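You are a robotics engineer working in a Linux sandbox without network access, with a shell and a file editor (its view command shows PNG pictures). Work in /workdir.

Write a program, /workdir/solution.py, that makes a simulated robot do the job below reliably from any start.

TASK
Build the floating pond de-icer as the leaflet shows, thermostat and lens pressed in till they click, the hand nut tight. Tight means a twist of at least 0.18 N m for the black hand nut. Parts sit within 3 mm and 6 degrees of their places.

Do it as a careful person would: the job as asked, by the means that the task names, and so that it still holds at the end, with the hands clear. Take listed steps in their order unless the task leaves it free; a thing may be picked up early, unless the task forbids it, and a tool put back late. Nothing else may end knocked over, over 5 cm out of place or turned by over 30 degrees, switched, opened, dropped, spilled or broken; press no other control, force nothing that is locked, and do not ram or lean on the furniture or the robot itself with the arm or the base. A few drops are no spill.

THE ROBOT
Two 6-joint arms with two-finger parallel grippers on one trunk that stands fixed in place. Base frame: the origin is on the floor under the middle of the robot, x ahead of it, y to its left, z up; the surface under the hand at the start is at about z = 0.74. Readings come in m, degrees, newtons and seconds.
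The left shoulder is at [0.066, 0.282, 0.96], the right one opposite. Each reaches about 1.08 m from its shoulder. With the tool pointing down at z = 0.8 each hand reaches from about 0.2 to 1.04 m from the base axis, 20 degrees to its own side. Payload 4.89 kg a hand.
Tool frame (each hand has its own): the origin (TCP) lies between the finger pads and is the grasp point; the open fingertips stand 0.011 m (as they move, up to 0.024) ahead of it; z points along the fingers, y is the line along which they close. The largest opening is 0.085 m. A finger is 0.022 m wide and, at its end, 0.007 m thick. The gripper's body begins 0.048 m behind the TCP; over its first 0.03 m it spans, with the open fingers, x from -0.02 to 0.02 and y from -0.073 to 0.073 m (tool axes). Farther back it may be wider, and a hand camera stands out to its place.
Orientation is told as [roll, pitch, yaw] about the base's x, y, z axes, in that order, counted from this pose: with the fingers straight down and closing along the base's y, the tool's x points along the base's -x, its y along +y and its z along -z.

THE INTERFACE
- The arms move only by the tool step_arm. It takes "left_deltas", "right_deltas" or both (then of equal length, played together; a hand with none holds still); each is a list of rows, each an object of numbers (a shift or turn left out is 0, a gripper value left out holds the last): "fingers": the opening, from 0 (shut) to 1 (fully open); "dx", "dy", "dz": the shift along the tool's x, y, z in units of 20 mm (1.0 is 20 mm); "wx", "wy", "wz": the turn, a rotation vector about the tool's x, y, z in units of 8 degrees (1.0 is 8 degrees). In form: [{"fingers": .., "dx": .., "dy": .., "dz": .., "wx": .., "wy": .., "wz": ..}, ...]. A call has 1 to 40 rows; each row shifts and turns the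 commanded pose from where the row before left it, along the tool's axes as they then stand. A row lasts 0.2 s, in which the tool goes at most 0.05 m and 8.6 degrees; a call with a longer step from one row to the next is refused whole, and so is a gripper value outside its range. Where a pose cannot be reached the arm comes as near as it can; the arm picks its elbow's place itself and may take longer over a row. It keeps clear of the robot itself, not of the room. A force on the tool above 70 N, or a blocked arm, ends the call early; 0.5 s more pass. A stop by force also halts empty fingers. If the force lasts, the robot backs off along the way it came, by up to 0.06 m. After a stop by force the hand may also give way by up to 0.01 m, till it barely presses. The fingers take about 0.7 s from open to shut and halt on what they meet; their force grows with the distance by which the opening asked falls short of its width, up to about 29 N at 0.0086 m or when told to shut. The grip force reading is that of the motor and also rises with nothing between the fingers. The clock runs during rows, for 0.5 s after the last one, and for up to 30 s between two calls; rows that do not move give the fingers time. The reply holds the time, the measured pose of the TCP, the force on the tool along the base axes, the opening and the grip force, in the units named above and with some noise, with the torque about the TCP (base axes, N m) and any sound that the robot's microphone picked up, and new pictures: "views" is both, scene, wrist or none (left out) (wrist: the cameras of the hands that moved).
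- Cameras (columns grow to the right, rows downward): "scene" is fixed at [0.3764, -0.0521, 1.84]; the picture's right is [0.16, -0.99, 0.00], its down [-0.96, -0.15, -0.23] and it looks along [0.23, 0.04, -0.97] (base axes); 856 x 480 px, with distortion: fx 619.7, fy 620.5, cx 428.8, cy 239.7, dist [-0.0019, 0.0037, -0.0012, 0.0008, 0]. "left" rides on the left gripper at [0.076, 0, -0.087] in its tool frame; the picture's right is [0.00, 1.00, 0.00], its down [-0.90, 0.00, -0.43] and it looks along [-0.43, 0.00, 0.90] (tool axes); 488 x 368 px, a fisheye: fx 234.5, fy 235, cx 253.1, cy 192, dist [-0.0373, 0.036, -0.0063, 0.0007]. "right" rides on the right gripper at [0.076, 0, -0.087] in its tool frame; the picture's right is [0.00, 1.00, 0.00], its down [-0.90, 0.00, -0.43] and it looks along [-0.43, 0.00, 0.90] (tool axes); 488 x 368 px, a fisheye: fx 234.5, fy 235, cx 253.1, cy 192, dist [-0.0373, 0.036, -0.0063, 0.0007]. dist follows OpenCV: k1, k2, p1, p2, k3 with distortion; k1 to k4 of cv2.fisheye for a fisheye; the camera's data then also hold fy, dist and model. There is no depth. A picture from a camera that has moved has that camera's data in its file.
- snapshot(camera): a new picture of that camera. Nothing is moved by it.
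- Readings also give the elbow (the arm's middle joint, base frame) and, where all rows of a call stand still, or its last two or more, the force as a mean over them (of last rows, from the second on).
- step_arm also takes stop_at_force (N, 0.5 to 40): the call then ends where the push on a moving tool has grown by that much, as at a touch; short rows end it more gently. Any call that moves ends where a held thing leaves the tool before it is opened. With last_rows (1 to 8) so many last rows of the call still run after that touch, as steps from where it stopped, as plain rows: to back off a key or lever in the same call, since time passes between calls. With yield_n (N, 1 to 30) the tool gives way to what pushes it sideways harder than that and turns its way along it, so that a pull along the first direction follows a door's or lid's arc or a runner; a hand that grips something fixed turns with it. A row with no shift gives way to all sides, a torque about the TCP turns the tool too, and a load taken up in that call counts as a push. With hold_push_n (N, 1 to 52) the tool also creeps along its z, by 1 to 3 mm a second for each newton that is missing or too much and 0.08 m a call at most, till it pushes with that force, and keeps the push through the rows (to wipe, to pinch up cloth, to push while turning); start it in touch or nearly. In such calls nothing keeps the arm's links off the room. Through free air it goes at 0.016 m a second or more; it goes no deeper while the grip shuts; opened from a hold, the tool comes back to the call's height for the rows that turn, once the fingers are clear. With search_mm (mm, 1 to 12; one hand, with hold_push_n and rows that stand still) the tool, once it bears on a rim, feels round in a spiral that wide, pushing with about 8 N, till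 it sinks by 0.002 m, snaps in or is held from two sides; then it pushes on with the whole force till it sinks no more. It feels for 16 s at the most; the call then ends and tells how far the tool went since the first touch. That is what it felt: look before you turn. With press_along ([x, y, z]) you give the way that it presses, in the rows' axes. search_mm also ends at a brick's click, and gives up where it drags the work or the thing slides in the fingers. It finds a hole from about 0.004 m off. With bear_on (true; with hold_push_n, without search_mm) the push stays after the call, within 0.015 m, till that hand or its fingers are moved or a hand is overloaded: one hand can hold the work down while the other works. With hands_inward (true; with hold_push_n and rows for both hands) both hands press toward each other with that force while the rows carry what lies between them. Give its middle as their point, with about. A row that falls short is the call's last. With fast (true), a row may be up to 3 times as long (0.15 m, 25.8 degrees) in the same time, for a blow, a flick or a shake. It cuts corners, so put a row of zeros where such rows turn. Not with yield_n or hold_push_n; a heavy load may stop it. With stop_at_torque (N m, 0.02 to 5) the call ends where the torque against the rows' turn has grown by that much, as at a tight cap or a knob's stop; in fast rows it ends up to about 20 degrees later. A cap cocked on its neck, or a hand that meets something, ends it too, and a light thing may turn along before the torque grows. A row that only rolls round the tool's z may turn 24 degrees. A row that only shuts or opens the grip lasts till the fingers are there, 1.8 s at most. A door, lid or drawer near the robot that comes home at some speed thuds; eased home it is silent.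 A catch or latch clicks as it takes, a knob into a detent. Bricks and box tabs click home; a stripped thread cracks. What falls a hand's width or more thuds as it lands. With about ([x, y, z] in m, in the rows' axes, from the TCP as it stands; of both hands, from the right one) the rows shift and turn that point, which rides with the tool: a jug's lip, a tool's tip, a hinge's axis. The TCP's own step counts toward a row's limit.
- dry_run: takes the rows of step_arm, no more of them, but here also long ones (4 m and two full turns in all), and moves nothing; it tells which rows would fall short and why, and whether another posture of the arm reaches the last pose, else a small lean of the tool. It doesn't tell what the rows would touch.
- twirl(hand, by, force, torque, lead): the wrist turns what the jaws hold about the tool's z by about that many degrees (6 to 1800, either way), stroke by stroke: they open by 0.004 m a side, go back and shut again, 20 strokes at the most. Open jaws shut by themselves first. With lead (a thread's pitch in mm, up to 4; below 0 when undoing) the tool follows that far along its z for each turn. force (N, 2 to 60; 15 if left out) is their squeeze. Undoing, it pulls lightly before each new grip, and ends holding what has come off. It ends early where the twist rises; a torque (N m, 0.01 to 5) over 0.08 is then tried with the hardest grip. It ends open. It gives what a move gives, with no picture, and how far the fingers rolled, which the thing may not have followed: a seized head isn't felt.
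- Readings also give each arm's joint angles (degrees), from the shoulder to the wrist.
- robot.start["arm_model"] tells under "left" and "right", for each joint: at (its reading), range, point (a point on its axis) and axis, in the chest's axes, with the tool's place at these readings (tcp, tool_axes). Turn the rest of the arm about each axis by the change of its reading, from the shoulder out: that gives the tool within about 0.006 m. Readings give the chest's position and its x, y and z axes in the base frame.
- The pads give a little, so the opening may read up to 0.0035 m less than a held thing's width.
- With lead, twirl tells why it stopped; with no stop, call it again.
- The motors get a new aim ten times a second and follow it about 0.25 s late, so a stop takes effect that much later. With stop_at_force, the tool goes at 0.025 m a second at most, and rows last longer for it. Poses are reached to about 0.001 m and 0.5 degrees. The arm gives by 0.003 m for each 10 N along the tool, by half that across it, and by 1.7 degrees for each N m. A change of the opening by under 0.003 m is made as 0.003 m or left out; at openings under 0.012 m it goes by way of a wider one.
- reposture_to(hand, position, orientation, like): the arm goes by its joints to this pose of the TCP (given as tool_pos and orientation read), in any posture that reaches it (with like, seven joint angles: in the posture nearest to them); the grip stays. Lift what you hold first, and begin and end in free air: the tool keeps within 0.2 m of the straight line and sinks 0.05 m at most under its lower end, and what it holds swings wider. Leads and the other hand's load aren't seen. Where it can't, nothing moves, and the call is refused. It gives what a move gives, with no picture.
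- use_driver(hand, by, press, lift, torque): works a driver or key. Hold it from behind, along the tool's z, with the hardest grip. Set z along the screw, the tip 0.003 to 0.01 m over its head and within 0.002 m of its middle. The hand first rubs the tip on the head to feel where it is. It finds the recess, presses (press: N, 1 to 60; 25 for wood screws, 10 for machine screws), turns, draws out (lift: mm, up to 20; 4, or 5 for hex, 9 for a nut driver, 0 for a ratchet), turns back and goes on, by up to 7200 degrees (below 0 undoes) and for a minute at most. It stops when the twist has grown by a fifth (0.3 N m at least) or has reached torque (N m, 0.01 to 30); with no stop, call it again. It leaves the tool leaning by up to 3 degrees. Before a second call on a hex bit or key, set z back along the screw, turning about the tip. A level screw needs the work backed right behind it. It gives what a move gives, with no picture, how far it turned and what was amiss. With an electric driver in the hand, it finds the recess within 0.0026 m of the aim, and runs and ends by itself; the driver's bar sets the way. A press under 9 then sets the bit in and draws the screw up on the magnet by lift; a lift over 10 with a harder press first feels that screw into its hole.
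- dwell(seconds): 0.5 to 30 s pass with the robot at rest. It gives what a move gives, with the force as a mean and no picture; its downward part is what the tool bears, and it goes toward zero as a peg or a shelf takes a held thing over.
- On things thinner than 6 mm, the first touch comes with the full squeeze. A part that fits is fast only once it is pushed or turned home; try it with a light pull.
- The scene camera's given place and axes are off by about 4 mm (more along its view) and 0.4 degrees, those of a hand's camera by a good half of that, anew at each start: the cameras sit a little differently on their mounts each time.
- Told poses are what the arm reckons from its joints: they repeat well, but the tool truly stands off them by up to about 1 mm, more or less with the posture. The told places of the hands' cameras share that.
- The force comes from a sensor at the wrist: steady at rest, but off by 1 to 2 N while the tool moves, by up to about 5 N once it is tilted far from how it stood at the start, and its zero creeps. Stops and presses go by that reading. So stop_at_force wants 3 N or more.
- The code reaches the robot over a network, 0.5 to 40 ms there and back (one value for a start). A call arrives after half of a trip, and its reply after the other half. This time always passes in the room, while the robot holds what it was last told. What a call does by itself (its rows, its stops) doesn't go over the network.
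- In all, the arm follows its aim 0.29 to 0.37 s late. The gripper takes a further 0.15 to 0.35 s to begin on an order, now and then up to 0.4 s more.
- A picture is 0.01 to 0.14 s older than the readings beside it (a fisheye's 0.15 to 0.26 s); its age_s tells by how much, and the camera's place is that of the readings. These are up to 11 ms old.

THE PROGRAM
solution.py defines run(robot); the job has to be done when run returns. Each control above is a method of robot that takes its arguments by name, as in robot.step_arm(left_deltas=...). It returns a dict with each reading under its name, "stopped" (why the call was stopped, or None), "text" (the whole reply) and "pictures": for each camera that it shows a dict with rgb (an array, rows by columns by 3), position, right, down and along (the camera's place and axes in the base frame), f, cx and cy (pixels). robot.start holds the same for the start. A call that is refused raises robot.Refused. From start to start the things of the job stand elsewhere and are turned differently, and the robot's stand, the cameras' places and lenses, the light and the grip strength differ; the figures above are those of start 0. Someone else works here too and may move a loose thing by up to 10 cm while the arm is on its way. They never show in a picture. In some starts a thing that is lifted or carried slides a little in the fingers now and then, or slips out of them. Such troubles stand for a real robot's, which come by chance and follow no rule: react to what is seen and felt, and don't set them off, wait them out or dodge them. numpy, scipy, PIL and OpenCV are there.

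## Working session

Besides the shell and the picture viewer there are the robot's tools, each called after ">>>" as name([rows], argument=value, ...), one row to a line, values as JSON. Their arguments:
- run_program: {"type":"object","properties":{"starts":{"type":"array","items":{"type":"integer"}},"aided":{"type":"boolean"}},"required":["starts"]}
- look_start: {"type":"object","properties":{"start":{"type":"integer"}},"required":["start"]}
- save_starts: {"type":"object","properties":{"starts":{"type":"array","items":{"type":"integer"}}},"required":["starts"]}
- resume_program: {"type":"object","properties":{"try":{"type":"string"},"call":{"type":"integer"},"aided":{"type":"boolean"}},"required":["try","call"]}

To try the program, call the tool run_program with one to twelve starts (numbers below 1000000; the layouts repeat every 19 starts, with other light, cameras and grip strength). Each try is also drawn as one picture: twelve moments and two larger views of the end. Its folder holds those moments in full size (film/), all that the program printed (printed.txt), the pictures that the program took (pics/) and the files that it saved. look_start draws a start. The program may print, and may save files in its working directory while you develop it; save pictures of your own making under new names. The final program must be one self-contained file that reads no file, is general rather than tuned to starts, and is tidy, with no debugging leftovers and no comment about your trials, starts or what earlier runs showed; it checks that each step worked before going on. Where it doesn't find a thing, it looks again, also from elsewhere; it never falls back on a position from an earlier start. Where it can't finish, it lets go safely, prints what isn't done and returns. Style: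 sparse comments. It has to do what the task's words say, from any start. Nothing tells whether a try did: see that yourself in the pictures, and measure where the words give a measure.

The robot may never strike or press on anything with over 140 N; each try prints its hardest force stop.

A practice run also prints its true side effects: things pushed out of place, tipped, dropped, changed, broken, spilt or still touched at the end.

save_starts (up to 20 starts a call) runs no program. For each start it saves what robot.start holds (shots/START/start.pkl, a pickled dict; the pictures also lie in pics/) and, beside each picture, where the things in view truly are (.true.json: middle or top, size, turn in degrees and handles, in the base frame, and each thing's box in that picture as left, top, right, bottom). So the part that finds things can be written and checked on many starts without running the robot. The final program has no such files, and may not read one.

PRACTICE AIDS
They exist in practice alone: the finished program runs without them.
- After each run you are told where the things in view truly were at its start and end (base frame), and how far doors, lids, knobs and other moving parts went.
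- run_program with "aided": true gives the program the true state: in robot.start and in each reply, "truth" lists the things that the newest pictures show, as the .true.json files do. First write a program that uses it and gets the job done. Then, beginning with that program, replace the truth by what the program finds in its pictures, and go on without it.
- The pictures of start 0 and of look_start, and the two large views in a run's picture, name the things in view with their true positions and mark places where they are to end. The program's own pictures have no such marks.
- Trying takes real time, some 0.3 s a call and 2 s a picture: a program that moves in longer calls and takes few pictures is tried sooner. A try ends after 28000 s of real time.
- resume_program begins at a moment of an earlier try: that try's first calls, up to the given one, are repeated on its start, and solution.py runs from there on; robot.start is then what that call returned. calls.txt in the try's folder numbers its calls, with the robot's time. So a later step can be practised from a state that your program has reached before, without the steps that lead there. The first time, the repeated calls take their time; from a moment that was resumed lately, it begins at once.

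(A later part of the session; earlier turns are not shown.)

```bash
cd /workdir && cat src/e_arm.py src/f_bench.py
```

```text
# ---------------------------------------------------------------- arms

JOINT = 0.075  # the room that a joint of the wrist needs round its centre


def tool_at(point, yaw, lean=0.0):
    """Tool pose; at yaw 0 the camera is on the robot's side, and lean lifts the camera."""
    return shift(*point) @ turn('z', yaw) @ turn('y', lean) @ FLIP


def split(pose):
    """A tool pose's tilt from the vertical, as a rotation vector, and its yaw about its own axis."""
    axis = np.cross([0, 0, -1], pose[:3, 2])
    tilt = axis / max(np.linalg.norm(axis), 1e-12) * math.radians(angle_between([0, 0, -1], pose[:3, 2]))
    return tilt, heading(Rotation.from_rotvec(-tilt).apply(-pose[:3, 0]))


class Posture(NamedTuple):
    spare: float  # how much farther the arm could stretch
    roll: float
    joints: np.ndarray  # the centres of the wrist's joints


class Arm:
    """One arm with its readings; keeps track of the commanded pose."""

    def __init__(self, robot, side):
        self.robot, self.side = robot, side
        self.sign = 1 if side == 'left' else -1
        model = robot.start['arm_model'][side]
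        point = np.array(model['point']) + robot.start['chest position']
        axis = np.array(model['axis'][1])
        self.shoulder = point[0]
        self.offset = abs((point[6] - point[0]) @ axis)
        self.length = sum(np.linalg.norm(np.cross(point[b] - point[a], axis)) for a, b in ((1, 3), (3, 4)))
        self.link = abs((point[6] - point[4]) @ model['axis'][5])
        self.hand = abs(np.subtract(model['tcp'], model['point'][5]) @ model['axis'][6])
        self.correction, self.wood, self.calibrated = np.zeros(6), None, False
        self.wall = 0.55
        self.load, self.grasp, self.heard = None, None, ''
        self.read(robot.start)
        self.forget_aim()

    def read(self, reply):
        side = self.side
        self.pose = shift(*reply[side + '_tool_pos']) @ turn('xyz', reply[side + '_orientation']) @ FLIP
        self.opening = reply[side + '_grip_width']
        self.force = np.array(reply.get(side + '_mean force', reply[side + '_force']))
        self.heard += str(reply.get('heard', ''))
        return reply

    def forget_aim(self):
        self.aim, self.samples = self.pose.copy(), 1

    def posture(self, pose):
        wrist = pose[:3, 3] - self.hand * pose[:3, 2] - self.shoulder
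        span = max(math.hypot(*wrist[:2]), self.offset + 1e-6)
        bearing = math.radians(heading(wrist)) + self.sign * math.asin(self.offset / span)
        across = np.array([-math.sin(bearing), math.cos(bearing), 0])
        link = np.cross(pose[:3, 2], across)
        link /= np.linalg.norm(link)
        knuckle = wrist - self.link * link
        return Posture(spare=self.length - np.linalg.norm(np.cross(knuckle, across)),
                       roll=math.degrees(math.atan2(-link @ pose[:3, 1], -link @ pose[:3, 0])),
                       joints=self.shoulder + [wrist, knuckle, knuckle + self.sign * self.offset * across])

    def reaches(self, pose):
        spare, roll, joints = self.posture(pose)
        return 0.012 < spare < self.length - 0.26 and abs(roll) < 168 and joints[:, 1].max() < self.wall - JOINT

    def within(self, pose):
        """The pose, drawn towards the shoulder and off the wall until the arm reaches it."""
        while True:
            spare, _, joints = self.posture(pose)
            if joints[:, 1].max() > self.wall - JOINT - 0.003:
                way = np.array([0.0, -1.0])
            elif spare < 0.015:
                way = self.shoulder[:2] * (1, 0.5) - pose[:2, 3]
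            else:
                return pose
            pose = shift(*0.005 * way / np.linalg.norm(way)) @ pose

    def path(self, start, goal, speed=0.03):
        """Poses a row apart, eased at both ends, that keep the wrist inside its range."""
        (tilt0, yaw0), (tilt1, yaw1) = split(start), split(goal)
        rolled = self.posture(goal).roll - self.posture(start).roll
        spin = rolled + wrap(yaw1 - yaw0 - rolled)
        distance = np.linalg.norm(goal[:3, 3] - start[:3, 3])
        rows = max(distance / speed, math.hypot(spin, math.degrees(np.linalg.norm(tilt1 - tilt0))) / 7.0)
        weights = np.ones(max(1, math.ceil(rows)))
        if rows > 2 and speed > 0.01:
            weights = np.r_[0.3, 0.7, weights[1:], 0.7, 0.3]
        poses = []
        for t in np.cumsum(weights) / weights.sum():
            point = start[:3, 3] + t * (goal[:3, 3] - start[:3, 3])
            poses.append(nudge(np.r_[point, tilt0 + t * (tilt1 - tilt0)]) @ turn('z', yaw0 + t * spin) @ FLIP)
        return poses

    def play(self, poses, opening=None, **options):
        """Runs through the poses. Returns why the call stopped, or None."""
        for first in range(0, len(poses), 40):
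            batch, rows = poses[first:first + 40], []
            for before, after in zip([self.aim] + batch, batch):
                step = step_of(inv(before) @ after) / np.array([0.02] * 3 + [math.radians(8)] * 3)
                rows.append(dict(zip(('dx', 'dy', 'dz', 'wx', 'wy', 'wz'), np.round(step, 6).tolist())))
            if opening is not None:
                rows[0]['fingers'] = float(np.clip(opening / 0.085, 0, 1))
            start = self.aim
            stopped = self.read(self.robot.step_arm(**{self.side + '_deltas': rows}, **options))['stopped']
            self.aim = batch[-1]
            if stopped:
                way = self.aim[:3, 3] - start[:3, 3]
                if 'as far along' in stopped and np.allclose(start[:3, :3], self.aim[:3, :3], atol=1e-4):
                    self.aim = shift(*way * ((self.pose[:3, 3] - start[:3, 3]) @ way) / (way @ way + 1e-12)) @ start
                else:
                    self.forget_aim()
                return stopped
        return None

    def glide(self, poses, opening=None):
        """Runs through poses in which nothing should be met, and comes to rest."""
        stopped = self.play(poses + poses[-1:] * 2, opening)
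        if stopped and 'left the tool' in stopped:
            raise Setback(f'the {self.load or "work"} has slipped out of the fingers')
        if stopped:
            raise Blocked(f'the {self.side} arm {stopped}')

    def move(self, *goals, speed=0.03, opening=None):
        """A move through free air; the readings then correct the tracked aim."""
        for goals in (goals, goals[-1:]):
            poses = [self.aim]
            for goal in goals:
                poses += self.path(poses[-1], goal, speed)
            self.glide(poses[1:], opening)
            error = step_of(inv(self.aim) @ self.pose)
            if np.linalg.norm(error[:3]) < 0.005:
                self.samples = 1 if np.linalg.norm(error[:3]) > 0.002 else min(self.samples + 1, 8)
                self.aim = self.aim @ nudge(error / self.samples)
                return
            self.forget_aim()
        raise Setback(f'the {self.side} arm fell short')

    def spin(self, goal):
        """Shifts to the goal, then rolls there in long steps."""
        start = shift(*goal[:3, 3] - self.aim[:3, 3]) @ self.aim
        roll = self.posture(start).roll - self.posture(goal).roll
        start = goal @ turn('z', -roll)
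        rolls = np.linspace(0, roll, 2 + int(abs(roll) / 22))
        self.glide([start @ turn('z', a) for a in rolls])

    def feel(self, goal, force=4.0, step=0.002, **options):
        """A straight move that ends at a touch. Returns whether it touched."""
        start = self.aim
        way = goal[:3, 3] - start[:3, 3]
        rows = min(40, max(1, math.ceil(np.linalg.norm(way) / step)))
        poses = [shift(*way * (k + 1) / rows) @ start for k in range(rows)]
        return bool(self.play(poses, stop_at_force=force, **options))

    def grip(self, opening):
        self.play([self.aim], opening)

    def holds(self):
        return self.load is not None and -0.005 < self.opening - self.grasp.width < 0.011

    def held(self):
        return self.pose @ self.grasp.hold

    def look(self):
        picture = self.robot.snapshot(camera=self.side)['pictures'][self.side]
        view = View(picture, self.correction, (gripper_shape(self.opening), self.pose), self.wood)
        if self.wood is None:
            self.wood = view.wood = view.wood_hue()
        return view


# ---------------------------------------------------------------- the table and what is on it

ORDER = ('guard', 'element', 'thermostat', 'float', 'cover', 'nut', 'lens')
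KEYED = ('guard', 'element', 'cover')

# where each part belongs, in the guard's frame
SEATS = {name: shift(x * MM, 0, z * MM) for name, (x, z) in {
    'guard': (0, 0), 'element': (0, 10), 'thermostat': (-31, 28.9), 'float': (0, 31),
    'cover': (0, 68.7), 'nut': (0, 95.5), 'lens': (-35, 84.7)}.items()}


class Bench:
    """Where the loose parts, the work and the obstacles are."""

    def __init__(self):
        self.places, self.built = {}, []
        self.work = self.leaflet = None
        self.low, self.high = np.zeros(2), np.zeros(2)

    def seat(self, name):
        return self.work @ SEATS[name]

    def things(self, without=None):
        mounted = [] if without == 'work' else [(name, self.seat(name)) for name in self.built]
        return [(name, pose) for name, pose in [*self.places.items(), *mounted] if name != without]

    def bodies(self, without=None):
        return [(SHAPES[name], pose) for name, pose in self.things(without)]

    def posts(self):
        return [placed(self.high[0], y) for y in (self.low[1], self.high[1])]

    def measure(self, chart):
        self.leaflet = chart.find('leaflet', yaws=range(-12, 13, 2))
        if self.leaflet is not None:
            self.low = np.array(chart.table_corner(self.leaflet))
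            self.high = np.array([self.leaflet[0, 3] + 0.19, self.low[1] + TABLE_WIDTH])

    def spot(self, chart, name, allowed=True):
        """Looks for a loose part where it could be. Returns its pose, or None."""
        cells = chart.points[..., :2]
        x, y, _ = np.moveaxis(apply(inv(self.leaflet), chart.points), -1, 0)
        allowed = allowed & ((cells > self.low + 0.015) & (cells < self.high)).all(2) & ((x < 0) | (np.abs(y) > 0.21))
        for post in self.posts():
            allowed &= chart.distance(post) > 0.13
        for other, pose in self.things(name):
            allowed &= chart.distance(pose) > radius_of(other) + 0.4 * radius_of(name)
        return chart.find(name, allowed)

    def clear(self, points, margin, without=None):
        """Whether these points keep off the table, the fence on its left, its posts and what stands on it."""
        if points[:, 2].min() < TABLE - MM or points[:, 1].max() > self.high[1] - margin:
            return False
        solids = [(BULKS[name], shift(*pose[:3, 3])) for name, pose in self.things(without)]
        solids += [(POST, post) for post in self.posts()]
        solids.append((LEAFLET, self.leaflet @ turn('y', LEAFLET_LEAN)))
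        return not any(shape.contains(apply(inv(pose), points), margin).any() for shape, pose in solids)

    def room(self, points, without):
        """How far points (x, y) are from the table's edges, the leaflet and the other things."""
        room = np.minimum(points - self.low - 0.03, self.high - (0.24, 0.05) - points).min(-1)
        for name, pose in self.things(without):
            room = np.minimum(room, np.linalg.norm(points - pose[:2, 3], axis=-1) - radius_of(name))
        return room

    def free_spots(self, name, wish, radius):
        """Points on the table, best first, with this much room round them."""
        points = grid(wish, 0.24, 0.02, 0)[..., :2].reshape(-1, 2)
        room = self.room(points, name)
        cost = np.linalg.norm(points - wish, axis=1) + 3 * np.maximum(radius + 0.045 - room, 0)
        return [points[k] for k in cost.argsort() if room[k] > radius]

    def detour(self, name, start, goal):
        """The point by way of which a carried part passes over the least, or None if straight on is as good."""
        vias = grid((start + goal) / 2, 0.24, 0.02, 0)[..., :2].reshape(-1, 2)
        cost = 0
        for end in (start, goal):
            points = end + np.linspace(0, 1, 16)[:, None, None] * (vias - end)
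            crowding = np.maximum(max(radius_of(name) + 0.025, 0.06) - self.room(points, name), 0).mean(0)
            cost += np.linalg.norm(vias - end, axis=1) * (1 + 200 * crowding)
        return vias[cost.argmin()] if cost.min() < cost[len(cost) // 2] - 0.03 else None


# ---------------------------------------------------------------- grasps

class Grasp(NamedTuple):
    hold: np.ndarray  # the part's pose in the tool's frame
    width: float
    opening: float

    def tool(self, pose):
        return pose @ inv(self.hold)


# x on the part, y beside the tool, fingertip height, width, opening (mm)
GRIPS = {
    'guard': (0, 0, 64, 10, 45), 'element': (32.5, 0, 43, 18, 45), 'float': (0, 65.5, 12, 45, 72),
    'cover': (0, 0, 6, 34, 54), 'nut': (0, 0, 6, 33, 54),
    'thermostat': (0, 0, 13, 16, 40), 'lens': (0, 0, 11, 16, 40),
}


def grasp_of(pose, grip, yaw, lean):
    x, y, tip, width, opening = np.multiply(grip, MM)
    pad, slant = 6 * MM, math.radians(lean)
    point = apply(turn('z', yaw), (0, y, tip + pad * math.cos(slant) + 11 * MM * abs(math.sin(slant)))) + (x, 0, 0)
    tool = footing(pose) @ tool_at(point, yaw, lean) @ shift(z=pad - tip_reach(width))
    return Grasp(inv(tool) @ pose, width, opening)


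def slanted_grasp(name, pose):
    """A grasp on a lying part that leaves room to stand it up."""
    return grasp_of(pose, (13.6 - SMALLS[name].length / MM / 2, 0, 1.5, *GRIPS[name][3:]), 0, 55)


def grasps(arm, name, pose, mounting):
    """Grasps on a part, best first. Those for mounting come straight down."""
    grip = GRIPS[name]
    ways = [(grip, yaw, 0) for yaw in range(-180, 180, 45 if name == 'nut' else 15)]
    if lying(pose):
        across, along = (0, 0, 2, *grip[3:]), (0, 0, 2, SMALLS[name].length / MM, 40)
        ways = [(along if yaw % 180 else across, yaw + skew, 5 * (yaw % 180) + 25 * abs(skew))
                for yaw in range(-180, 180, 90 if name in PLUGS else 180) for skew in (0, 12, -12, 24, -24)]
    elif name == 'float':
        ways += [((0, -grip[1], *grip[2:]), yaw, 0) for _, yaw, _ in ways]
    elif name in KEYED and mounting:
        ways = [(grip, yaw + back, 3 * abs(yaw) + 4 * back) for yaw in (0, 15, -15, 30, -30) for back in (0, 180)]
    elif name == 'cover':
        ways = [way for way in ways if abs(wrap(way[1], 180)) <= 30]
    rated = []
    for (grip, yaw, cost), lean in itertools.product(ways, (0,) if mounting else (0, 12, -12, 22, -22, 32, -32)):
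        grasp = grasp_of(pose, grip, yaw, lean)
        cost += 20 * abs(lean) + abs(arm.posture(grasp.tool(pose)).roll) + 10 * (grip[1] * arm.sign < 0)
        rated.append((cost, grasp))
    return [grasp for _, grasp in sorted(rated, key=lambda entry: entry[0])]
```

```bash
cd /workdir && cat src/g_handler.py
```

```text
# ---------------------------------------------------------------- handling parts

HOVER = 0.042
SAG = 0.025  # how far a part may slide down in the fingers
MATCH = 0.35
SURVEY = ((0.50, 0.25, 1.06, 0, 5), (0.76, 0.25, 1.08, 0, -10), (0.62, 0.30, 1.06, -70, 5), (0.58, 0.16, 1.0, 40, 0))


class Handler:
    """Finds, picks, carries and puts down the loose parts."""

    def __init__(self, robot):
        self.arms = [Arm(robot, 'left'), Arm(robot, 'right')]
        self.bench = Bench()

    def other(self, arm):
        return self.arms[arm is self.arms[0]]

    def arm_for(self, pose):
        return self.arms[int(pose[1, 3] < 0)]

    def park(self, arm):
        home = arm.within(tool_at((0.40, arm.sign * 0.36, 0.98), 0))
        if apart(arm.aim, home) > 0.01:
            arm.move(arm.within(at_least(arm.aim, 0.2)), home, speed=0.04)

    def travel(self, arm, goal, opening=None):
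        """Goes to the goal by the lowest straight way that is clear."""
        self.park(self.other(arm))
        hand = hand_cloud(round(max(arm.opening, opening or 0) / MM))
        load = apply(arm.grasp.hold, BULKS[arm.load].cloud()) if arm.load else hand[:0]
        for height in np.arange(0.04 if arm.load else 0.13, 0.3, 0.01):
            ends = [arm.within(at_least(pose, height)) for pose in (arm.aim, goal)]
            sweep = np.vstack([apply(raised(pose, -drop), cloud) for pose in [ends[0], *arm.path(*ends)]
                               for cloud, drop in ((hand, 0.008), (load, SAG))])
            if self.bench.clear(sweep, 0.012):
                break
        arm.move(*ends, goal, opening=opening)

    def carry(self, arm, goal):
        """Carries the held part to just above the goal, over bare table where it can."""
        tool = raised(arm.grasp.tool(goal), SAG + 0.01)
        via = self.bench.detour(arm.load, arm.held()[:2, 3], goal[:2, 3])
        if via is not None:
            way = arm.path(arm.aim, tool)
            midway = way[len(way) // 2]
            self.travel(arm, arm.within(shift(*via - (midway @ arm.grasp.hold)[:2, 3], 0.01) @ midway))
        self.travel(arm, tool)

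    def usable(self, arm, tool, opening, name):
        """Whether the hand gets to this pose and back without meeting anything but that part."""
        for pose in (tool, tool @ shift(z=-HOVER)):
            joints = arm.posture(pose).joints
            if not (arm.reaches(pose) and joints[:, 2].min() > TABLE + 2 * JOINT and self.bench.clear(joints, JOINT)
                    and self.bench.clear(apply(pose, hand_cloud(round(opening / MM))), 0.008, name)):
                return False
        return True

    def can_hold(self, arm, grasp, name, pose):
        return self.usable(arm, grasp.tool(pose), grasp.opening, name)

    def survey(self, names):
        """Looks over the table from more and more places until these parts are found."""
        bench, views = self.bench, []
        for count, (x, y, z, yaw, lean) in enumerate(SURVEY):
            for arm in self.arms:
                goal = arm.within(tool_at((x, arm.sign * y, z), arm.sign * yaw, lean))
                arm.move(arm.within(at_least(arm.aim, 0.22)), goal, speed=0.045, opening=0.085)
            views += [arm.look() for arm in self.arms]
            if count == 0:
                continue
            chart = Chart(views, (0.72, 0), 0.75)
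            if bench.leaflet is None:
                bench.measure(chart)
            if bench.leaflet is not None:
                self.arms[0].wall = bench.high[1]
                for name in BULKS:
                    if name not in bench.built and (pose := bench.spot(chart, name)) is not None:
                        bench.places[name] = pose
                if all(name in bench.places for name in names):
                    return
        if bench.leaflet is None or names[0] not in bench.places:
            raise Missing(f'the {names[0]} is nowhere to be seen')

    def glance(self, name):
        """Looks at a part from above, following it if it has moved. Returns the arm and its view."""
        bench = self.bench
        for _ in range(4):
            if name not in bench.places:
                self.survey([name])
            last = bench.places[name]
            arm = self.arm_for(last)
            self.travel(arm, arm.within(tool_at(placed(*last[:2, 3])[:3, 3] + (0.03, 0, 0.15), 0)), 0.085)
            view = arm.look()
            chart = Chart([view], last[:2, 3], 0.36)
            del bench.places[name]
            for other, old in [(name, last), *bench.places.items()]:
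                if other == name or chart.shows(old):
                    pose = bench.spot(chart, other, chart.distance(old) < 0.13)
                    if pose is not None and (other == name or apart(pose, old) > 0.02):
                        bench.places[other] = pose
            if name in bench.places and apart(bench.places[name], last) < 0.03:
                return arm, view
        raise Setback(f'the {name} does not stay in view')

    def locate(self, name):
        """Fits a loose part's whole pose. Returns the arm on its side."""
        bench = self.bench
        on_top = name in bench.places and bench.places[name][2, 2] < -0.9
        arm, view = self.glance(name)
        pose = bench.places[name]
        if name in PLUGS:
            pitches = (90, 180 * on_top) if name == 'lens' else (90, 0, 180)  # from above, a lens's ends look alike
            pose, quality = fit_plug(view, name, pose, pitches)
            for yaw in (0, 45, -45, 90, -90, 135, -135):
                overhead = tool_at(footing(pose)[:3, 3] + (0, 0, 0.045), yaw) @ shift(-0.076)
                if self.usable(arm, overhead, 0.085, name):
                    self.travel(arm, overhead)
                    pose, quality = fit_plug(arm.look(), name, pose, pitches)
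                    break
            fitted = quality > 0.7
        else:
            bodies = bench.bodies(name)
            pose, match = fit_nut(view, pose, bodies) if name == 'nut' else fit_turned(view, name, pose, bodies)
            fitted = match > MATCH or not arm.calibrated
        if not fitted:
            raise Setback(f'the {name} does not lie as expected')
        bench.places[name] = pose
        return arm

    def calibrate(self, arm, guard):
        """Fits the camera's place on the hand to views of the guard. Returns the guard's pose."""
        views = []
        for x, y, z, yaw in ((0, 0, 0.13, 0), (0.04, 0.03, 0.16, -70), (0.04, -0.03, 0.16, 70), (0.07, 0, 0.2, 0)):
            goal = arm.within(tool_at(guard[:3, 3] + (x, y, z), yaw))
            if views:
                arm.move(goal)
            else:
                self.travel(arm, goal, 0.085)
            views.append(arm.look())
        guard, _ = fit_level(views[0], 'guard', guard, span=8, twist=5)
        guard, match = refine(views, SHAPES['guard'], guard, footing(guard), [9, 9, 0, 0, 0, 9], calibrate=True,
                              reaches=(7, 6, 5, 4, 3, 2.5, 2, 1.5, 1.5, 1.5))
        arm.calibrated = match > 0.42
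        if not arm.calibrated:
            arm.correction[:] = 0
            raise Setback('the views of the guard disagree')
        return guard

    def study(self, arm, name):
        """Checks and refines a part's place from close by. Returns by how much its reverse fits better."""
        view, pose, doubt = arm.look(), self.bench.places[name], 0.0
        if name in PLUGS:
            outline = Outline(view, name, pose, with_metal=True)
            pose, rating = outline.settle(pose)
            doubt = outline.settle(pose @ UPSIDE_DOWN, 1)[1] - rating
            fitted = rating > 0.6 * outline.full
        else:
            pose, match = fit_level(view, name, pose, self.bench.bodies(name), 4, 5 * (name != 'float'))
            fitted = match > (MATCH if name in KEYED else 0.25)
        if not fitted:
            raise Setback(f'the {name} has moved')
        self.bench.places[name] = pose
        return doubt

    def pick(self, arm, name, grasp):
        places = self.bench.places
        self.travel(arm, grasp.tool(places[name]) @ shift(z=-HOVER), grasp.opening)
        doubt = self.study(arm, name)
        arm.move(grasp.tool(places[name]) @ shift(z=-HOVER))
        if arm.feel(grasp.tool(places[name]), 5, 0.004):
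            raise Setback(f'the hand met something on its way to the {name}')
        if doubt + self.study(arm, name) > 2 and not lying(places[name]):
            places[name] = places[name] @ UPSIDE_DOWN
            raise Setback(f'the {name} stands on its other end')
        arm.move(grasp.tool(places[name]))
        arm.grip(0)
        hold = inv(arm.pose) @ places[name]
        hold[1, 3] = grasp.hold[1, 3]  # the fingers centre what they close on
        arm.load, arm.grasp = name, grasp._replace(hold=hold)
        if not arm.holds():
            arm.grip(grasp.opening)
            raise Setback(f'the {name} is not in the grip')
        del places[name]
        arm.move(raised(arm.aim, 0.02), speed=0.01)

    def put(self, arm, goal):
        self.carry(arm, goal)
        arm.feel(raised(arm.grasp.tool(goal), -0.004), 3.5, 0.002)
        self.bench.places[arm.load], arm.load = goal, None
        arm.grip(arm.grasp.opening)
        arm.move(arm.aim @ shift(z=-HOVER), speed=0.01)

    def handy_spots(self, arm, name):
        if name == 'guard':
            return self.bench.free_spots(name, (0.56, 0), 0.1)[:12]
        spots = self.bench.free_spots(name, (0.5, arm.sign * 0.25), radius_of(name) + 0.025)
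        return [spot for spot in spots if spot[1] * arm.sign > 0.05][:24]

    def mounting_grasp(self, arm, name, pose):
        for grasp in grasps(arm, name, pose, True):
            if self.can_hold(arm, grasp, name, pose) and (
                    name not in KEYED or self.bench.work is None or arm.reaches(grasp.tool(self.bench.seat(name)))):
                return grasp
        return None

    def tippings(self, arm, name, pose):
        """Grasps and goals that stand a lying part up, or lay one down that stands on its top."""
        spots = [pose[:2, 3]] * int(pose[0, 3] < 0.8) + self.handy_spots(arm, name)
        for yaw in [heading(pose[:3, 2])] if lying(pose) else range(-135, 136, 45):
            flip = np.eye(4) if lying(pose) else inv(resting(name, *pose[:2, 3], yaw, 0)) @ pose
            grasp = slanted_grasp(name, resting(name, 0, 0, 0, 90))
            grasp = grasp._replace(hold=grasp.hold @ flip)
            if self.can_hold(arm, grasp, name, pose):
                for spot, change in itertools.product(spots, (0, 45, -45)):
                    goal = resting(name, *spot, yaw + change, 0 if lying(pose) else 90) @ flip
                    if self.can_hold(arm, grasp, name, goal) and (lying(goal) or self.mounting_grasp(arm, name, goal)):
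                        yield grasp, goal

    def shifts(self, arm, name, pose):
        """Grasps and goals that bring a part to a place from which it is easy to take further."""
        options = [grasp for grasp in grasps(arm, name, pose, False) if self.can_hold(arm, grasp, name, pose)]
        for spot in self.handy_spots(arm, name):
            if lying(pose):
                pitch = angle_between(pose[:3, 2], (0, 0, 1))
                goals = [resting(name, *spot, arm.sign * yaw, pitch) for yaw in (45, 90, 0, -45, -90)]
                goals = (goal for goal in goals if any(self.tippings(arm, name, goal)))
            else:
                goals = [placed(*spot) @ inv(footing(pose)) @ pose]
                goals = (goal for goal in goals if self.mounting_grasp(arm, name, goal))
            for goal in goals:
                yield from ((grasp, goal) for grasp in options if self.can_hold(arm, grasp, name, goal))

    def relocate(self, arm, name):
        """Moves a part to where it is easier to take. Returns whether there was a way."""
        pose = self.bench.places[name]
        for arm in (arm, self.other(arm))[:1 + (self.other(arm).calibrated and abs(pose[1, 3]) < 0.25)]:
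            tippings = self.tippings(arm, name, pose) if not upright(pose) else ()
            for grasp, goal in itertools.chain(tippings, self.shifts(arm, name, pose)):
                self.pick(arm, name, grasp)
                self.put(arm, goal)
                return True
        return False

    def on_table(self, arm, spots, pose):
        """The held part, turned as in this pose, at the first of these spots where it can be set down; or None."""
        rise = SMALLS[arm.load].rise(pose) if arm.load in SMALLS else 0
        goals = (shift(*np.r_[spot, TABLE + rise] - pose[:3, 3]) @ pose for spot in spots)
        return next((goal for goal in goals if self.can_hold(arm, arm.grasp, arm.load, goal)), None)

    def recover(self):
        """Lifts the hands clear and puts down what they still hold."""
        bench = self.bench
        for arm in self.arms:
            if arm.holds():
                if bench.built and apart(arm.held(), bench.work) < 0.1:
                    arm.move(raised(arm.aim, max(0.0, TABLE + 0.135 - arm.held()[2, 3])), speed=0.01)
                spots = bench.free_spots(arm.load, arm.held()[:2, 3], radius_of(arm.load) + 0.025)
                goal = self.on_table(arm, self.handy_spots(arm, arm.load) + spots, arm.held())
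                if goal is None:
                    raise Unfinished(f'there is no room for the {arm.load}')
                self.put(arm, goal)
            elif arm.load:
                bench.places[arm.load], arm.load = placed(*arm.held()[:2, 3]), None
            if arm.aim[2, 3] < TABLE + 0.155:
                arm.move(arm.within(at_least(arm.aim, 0.16)), speed=0.015)
```

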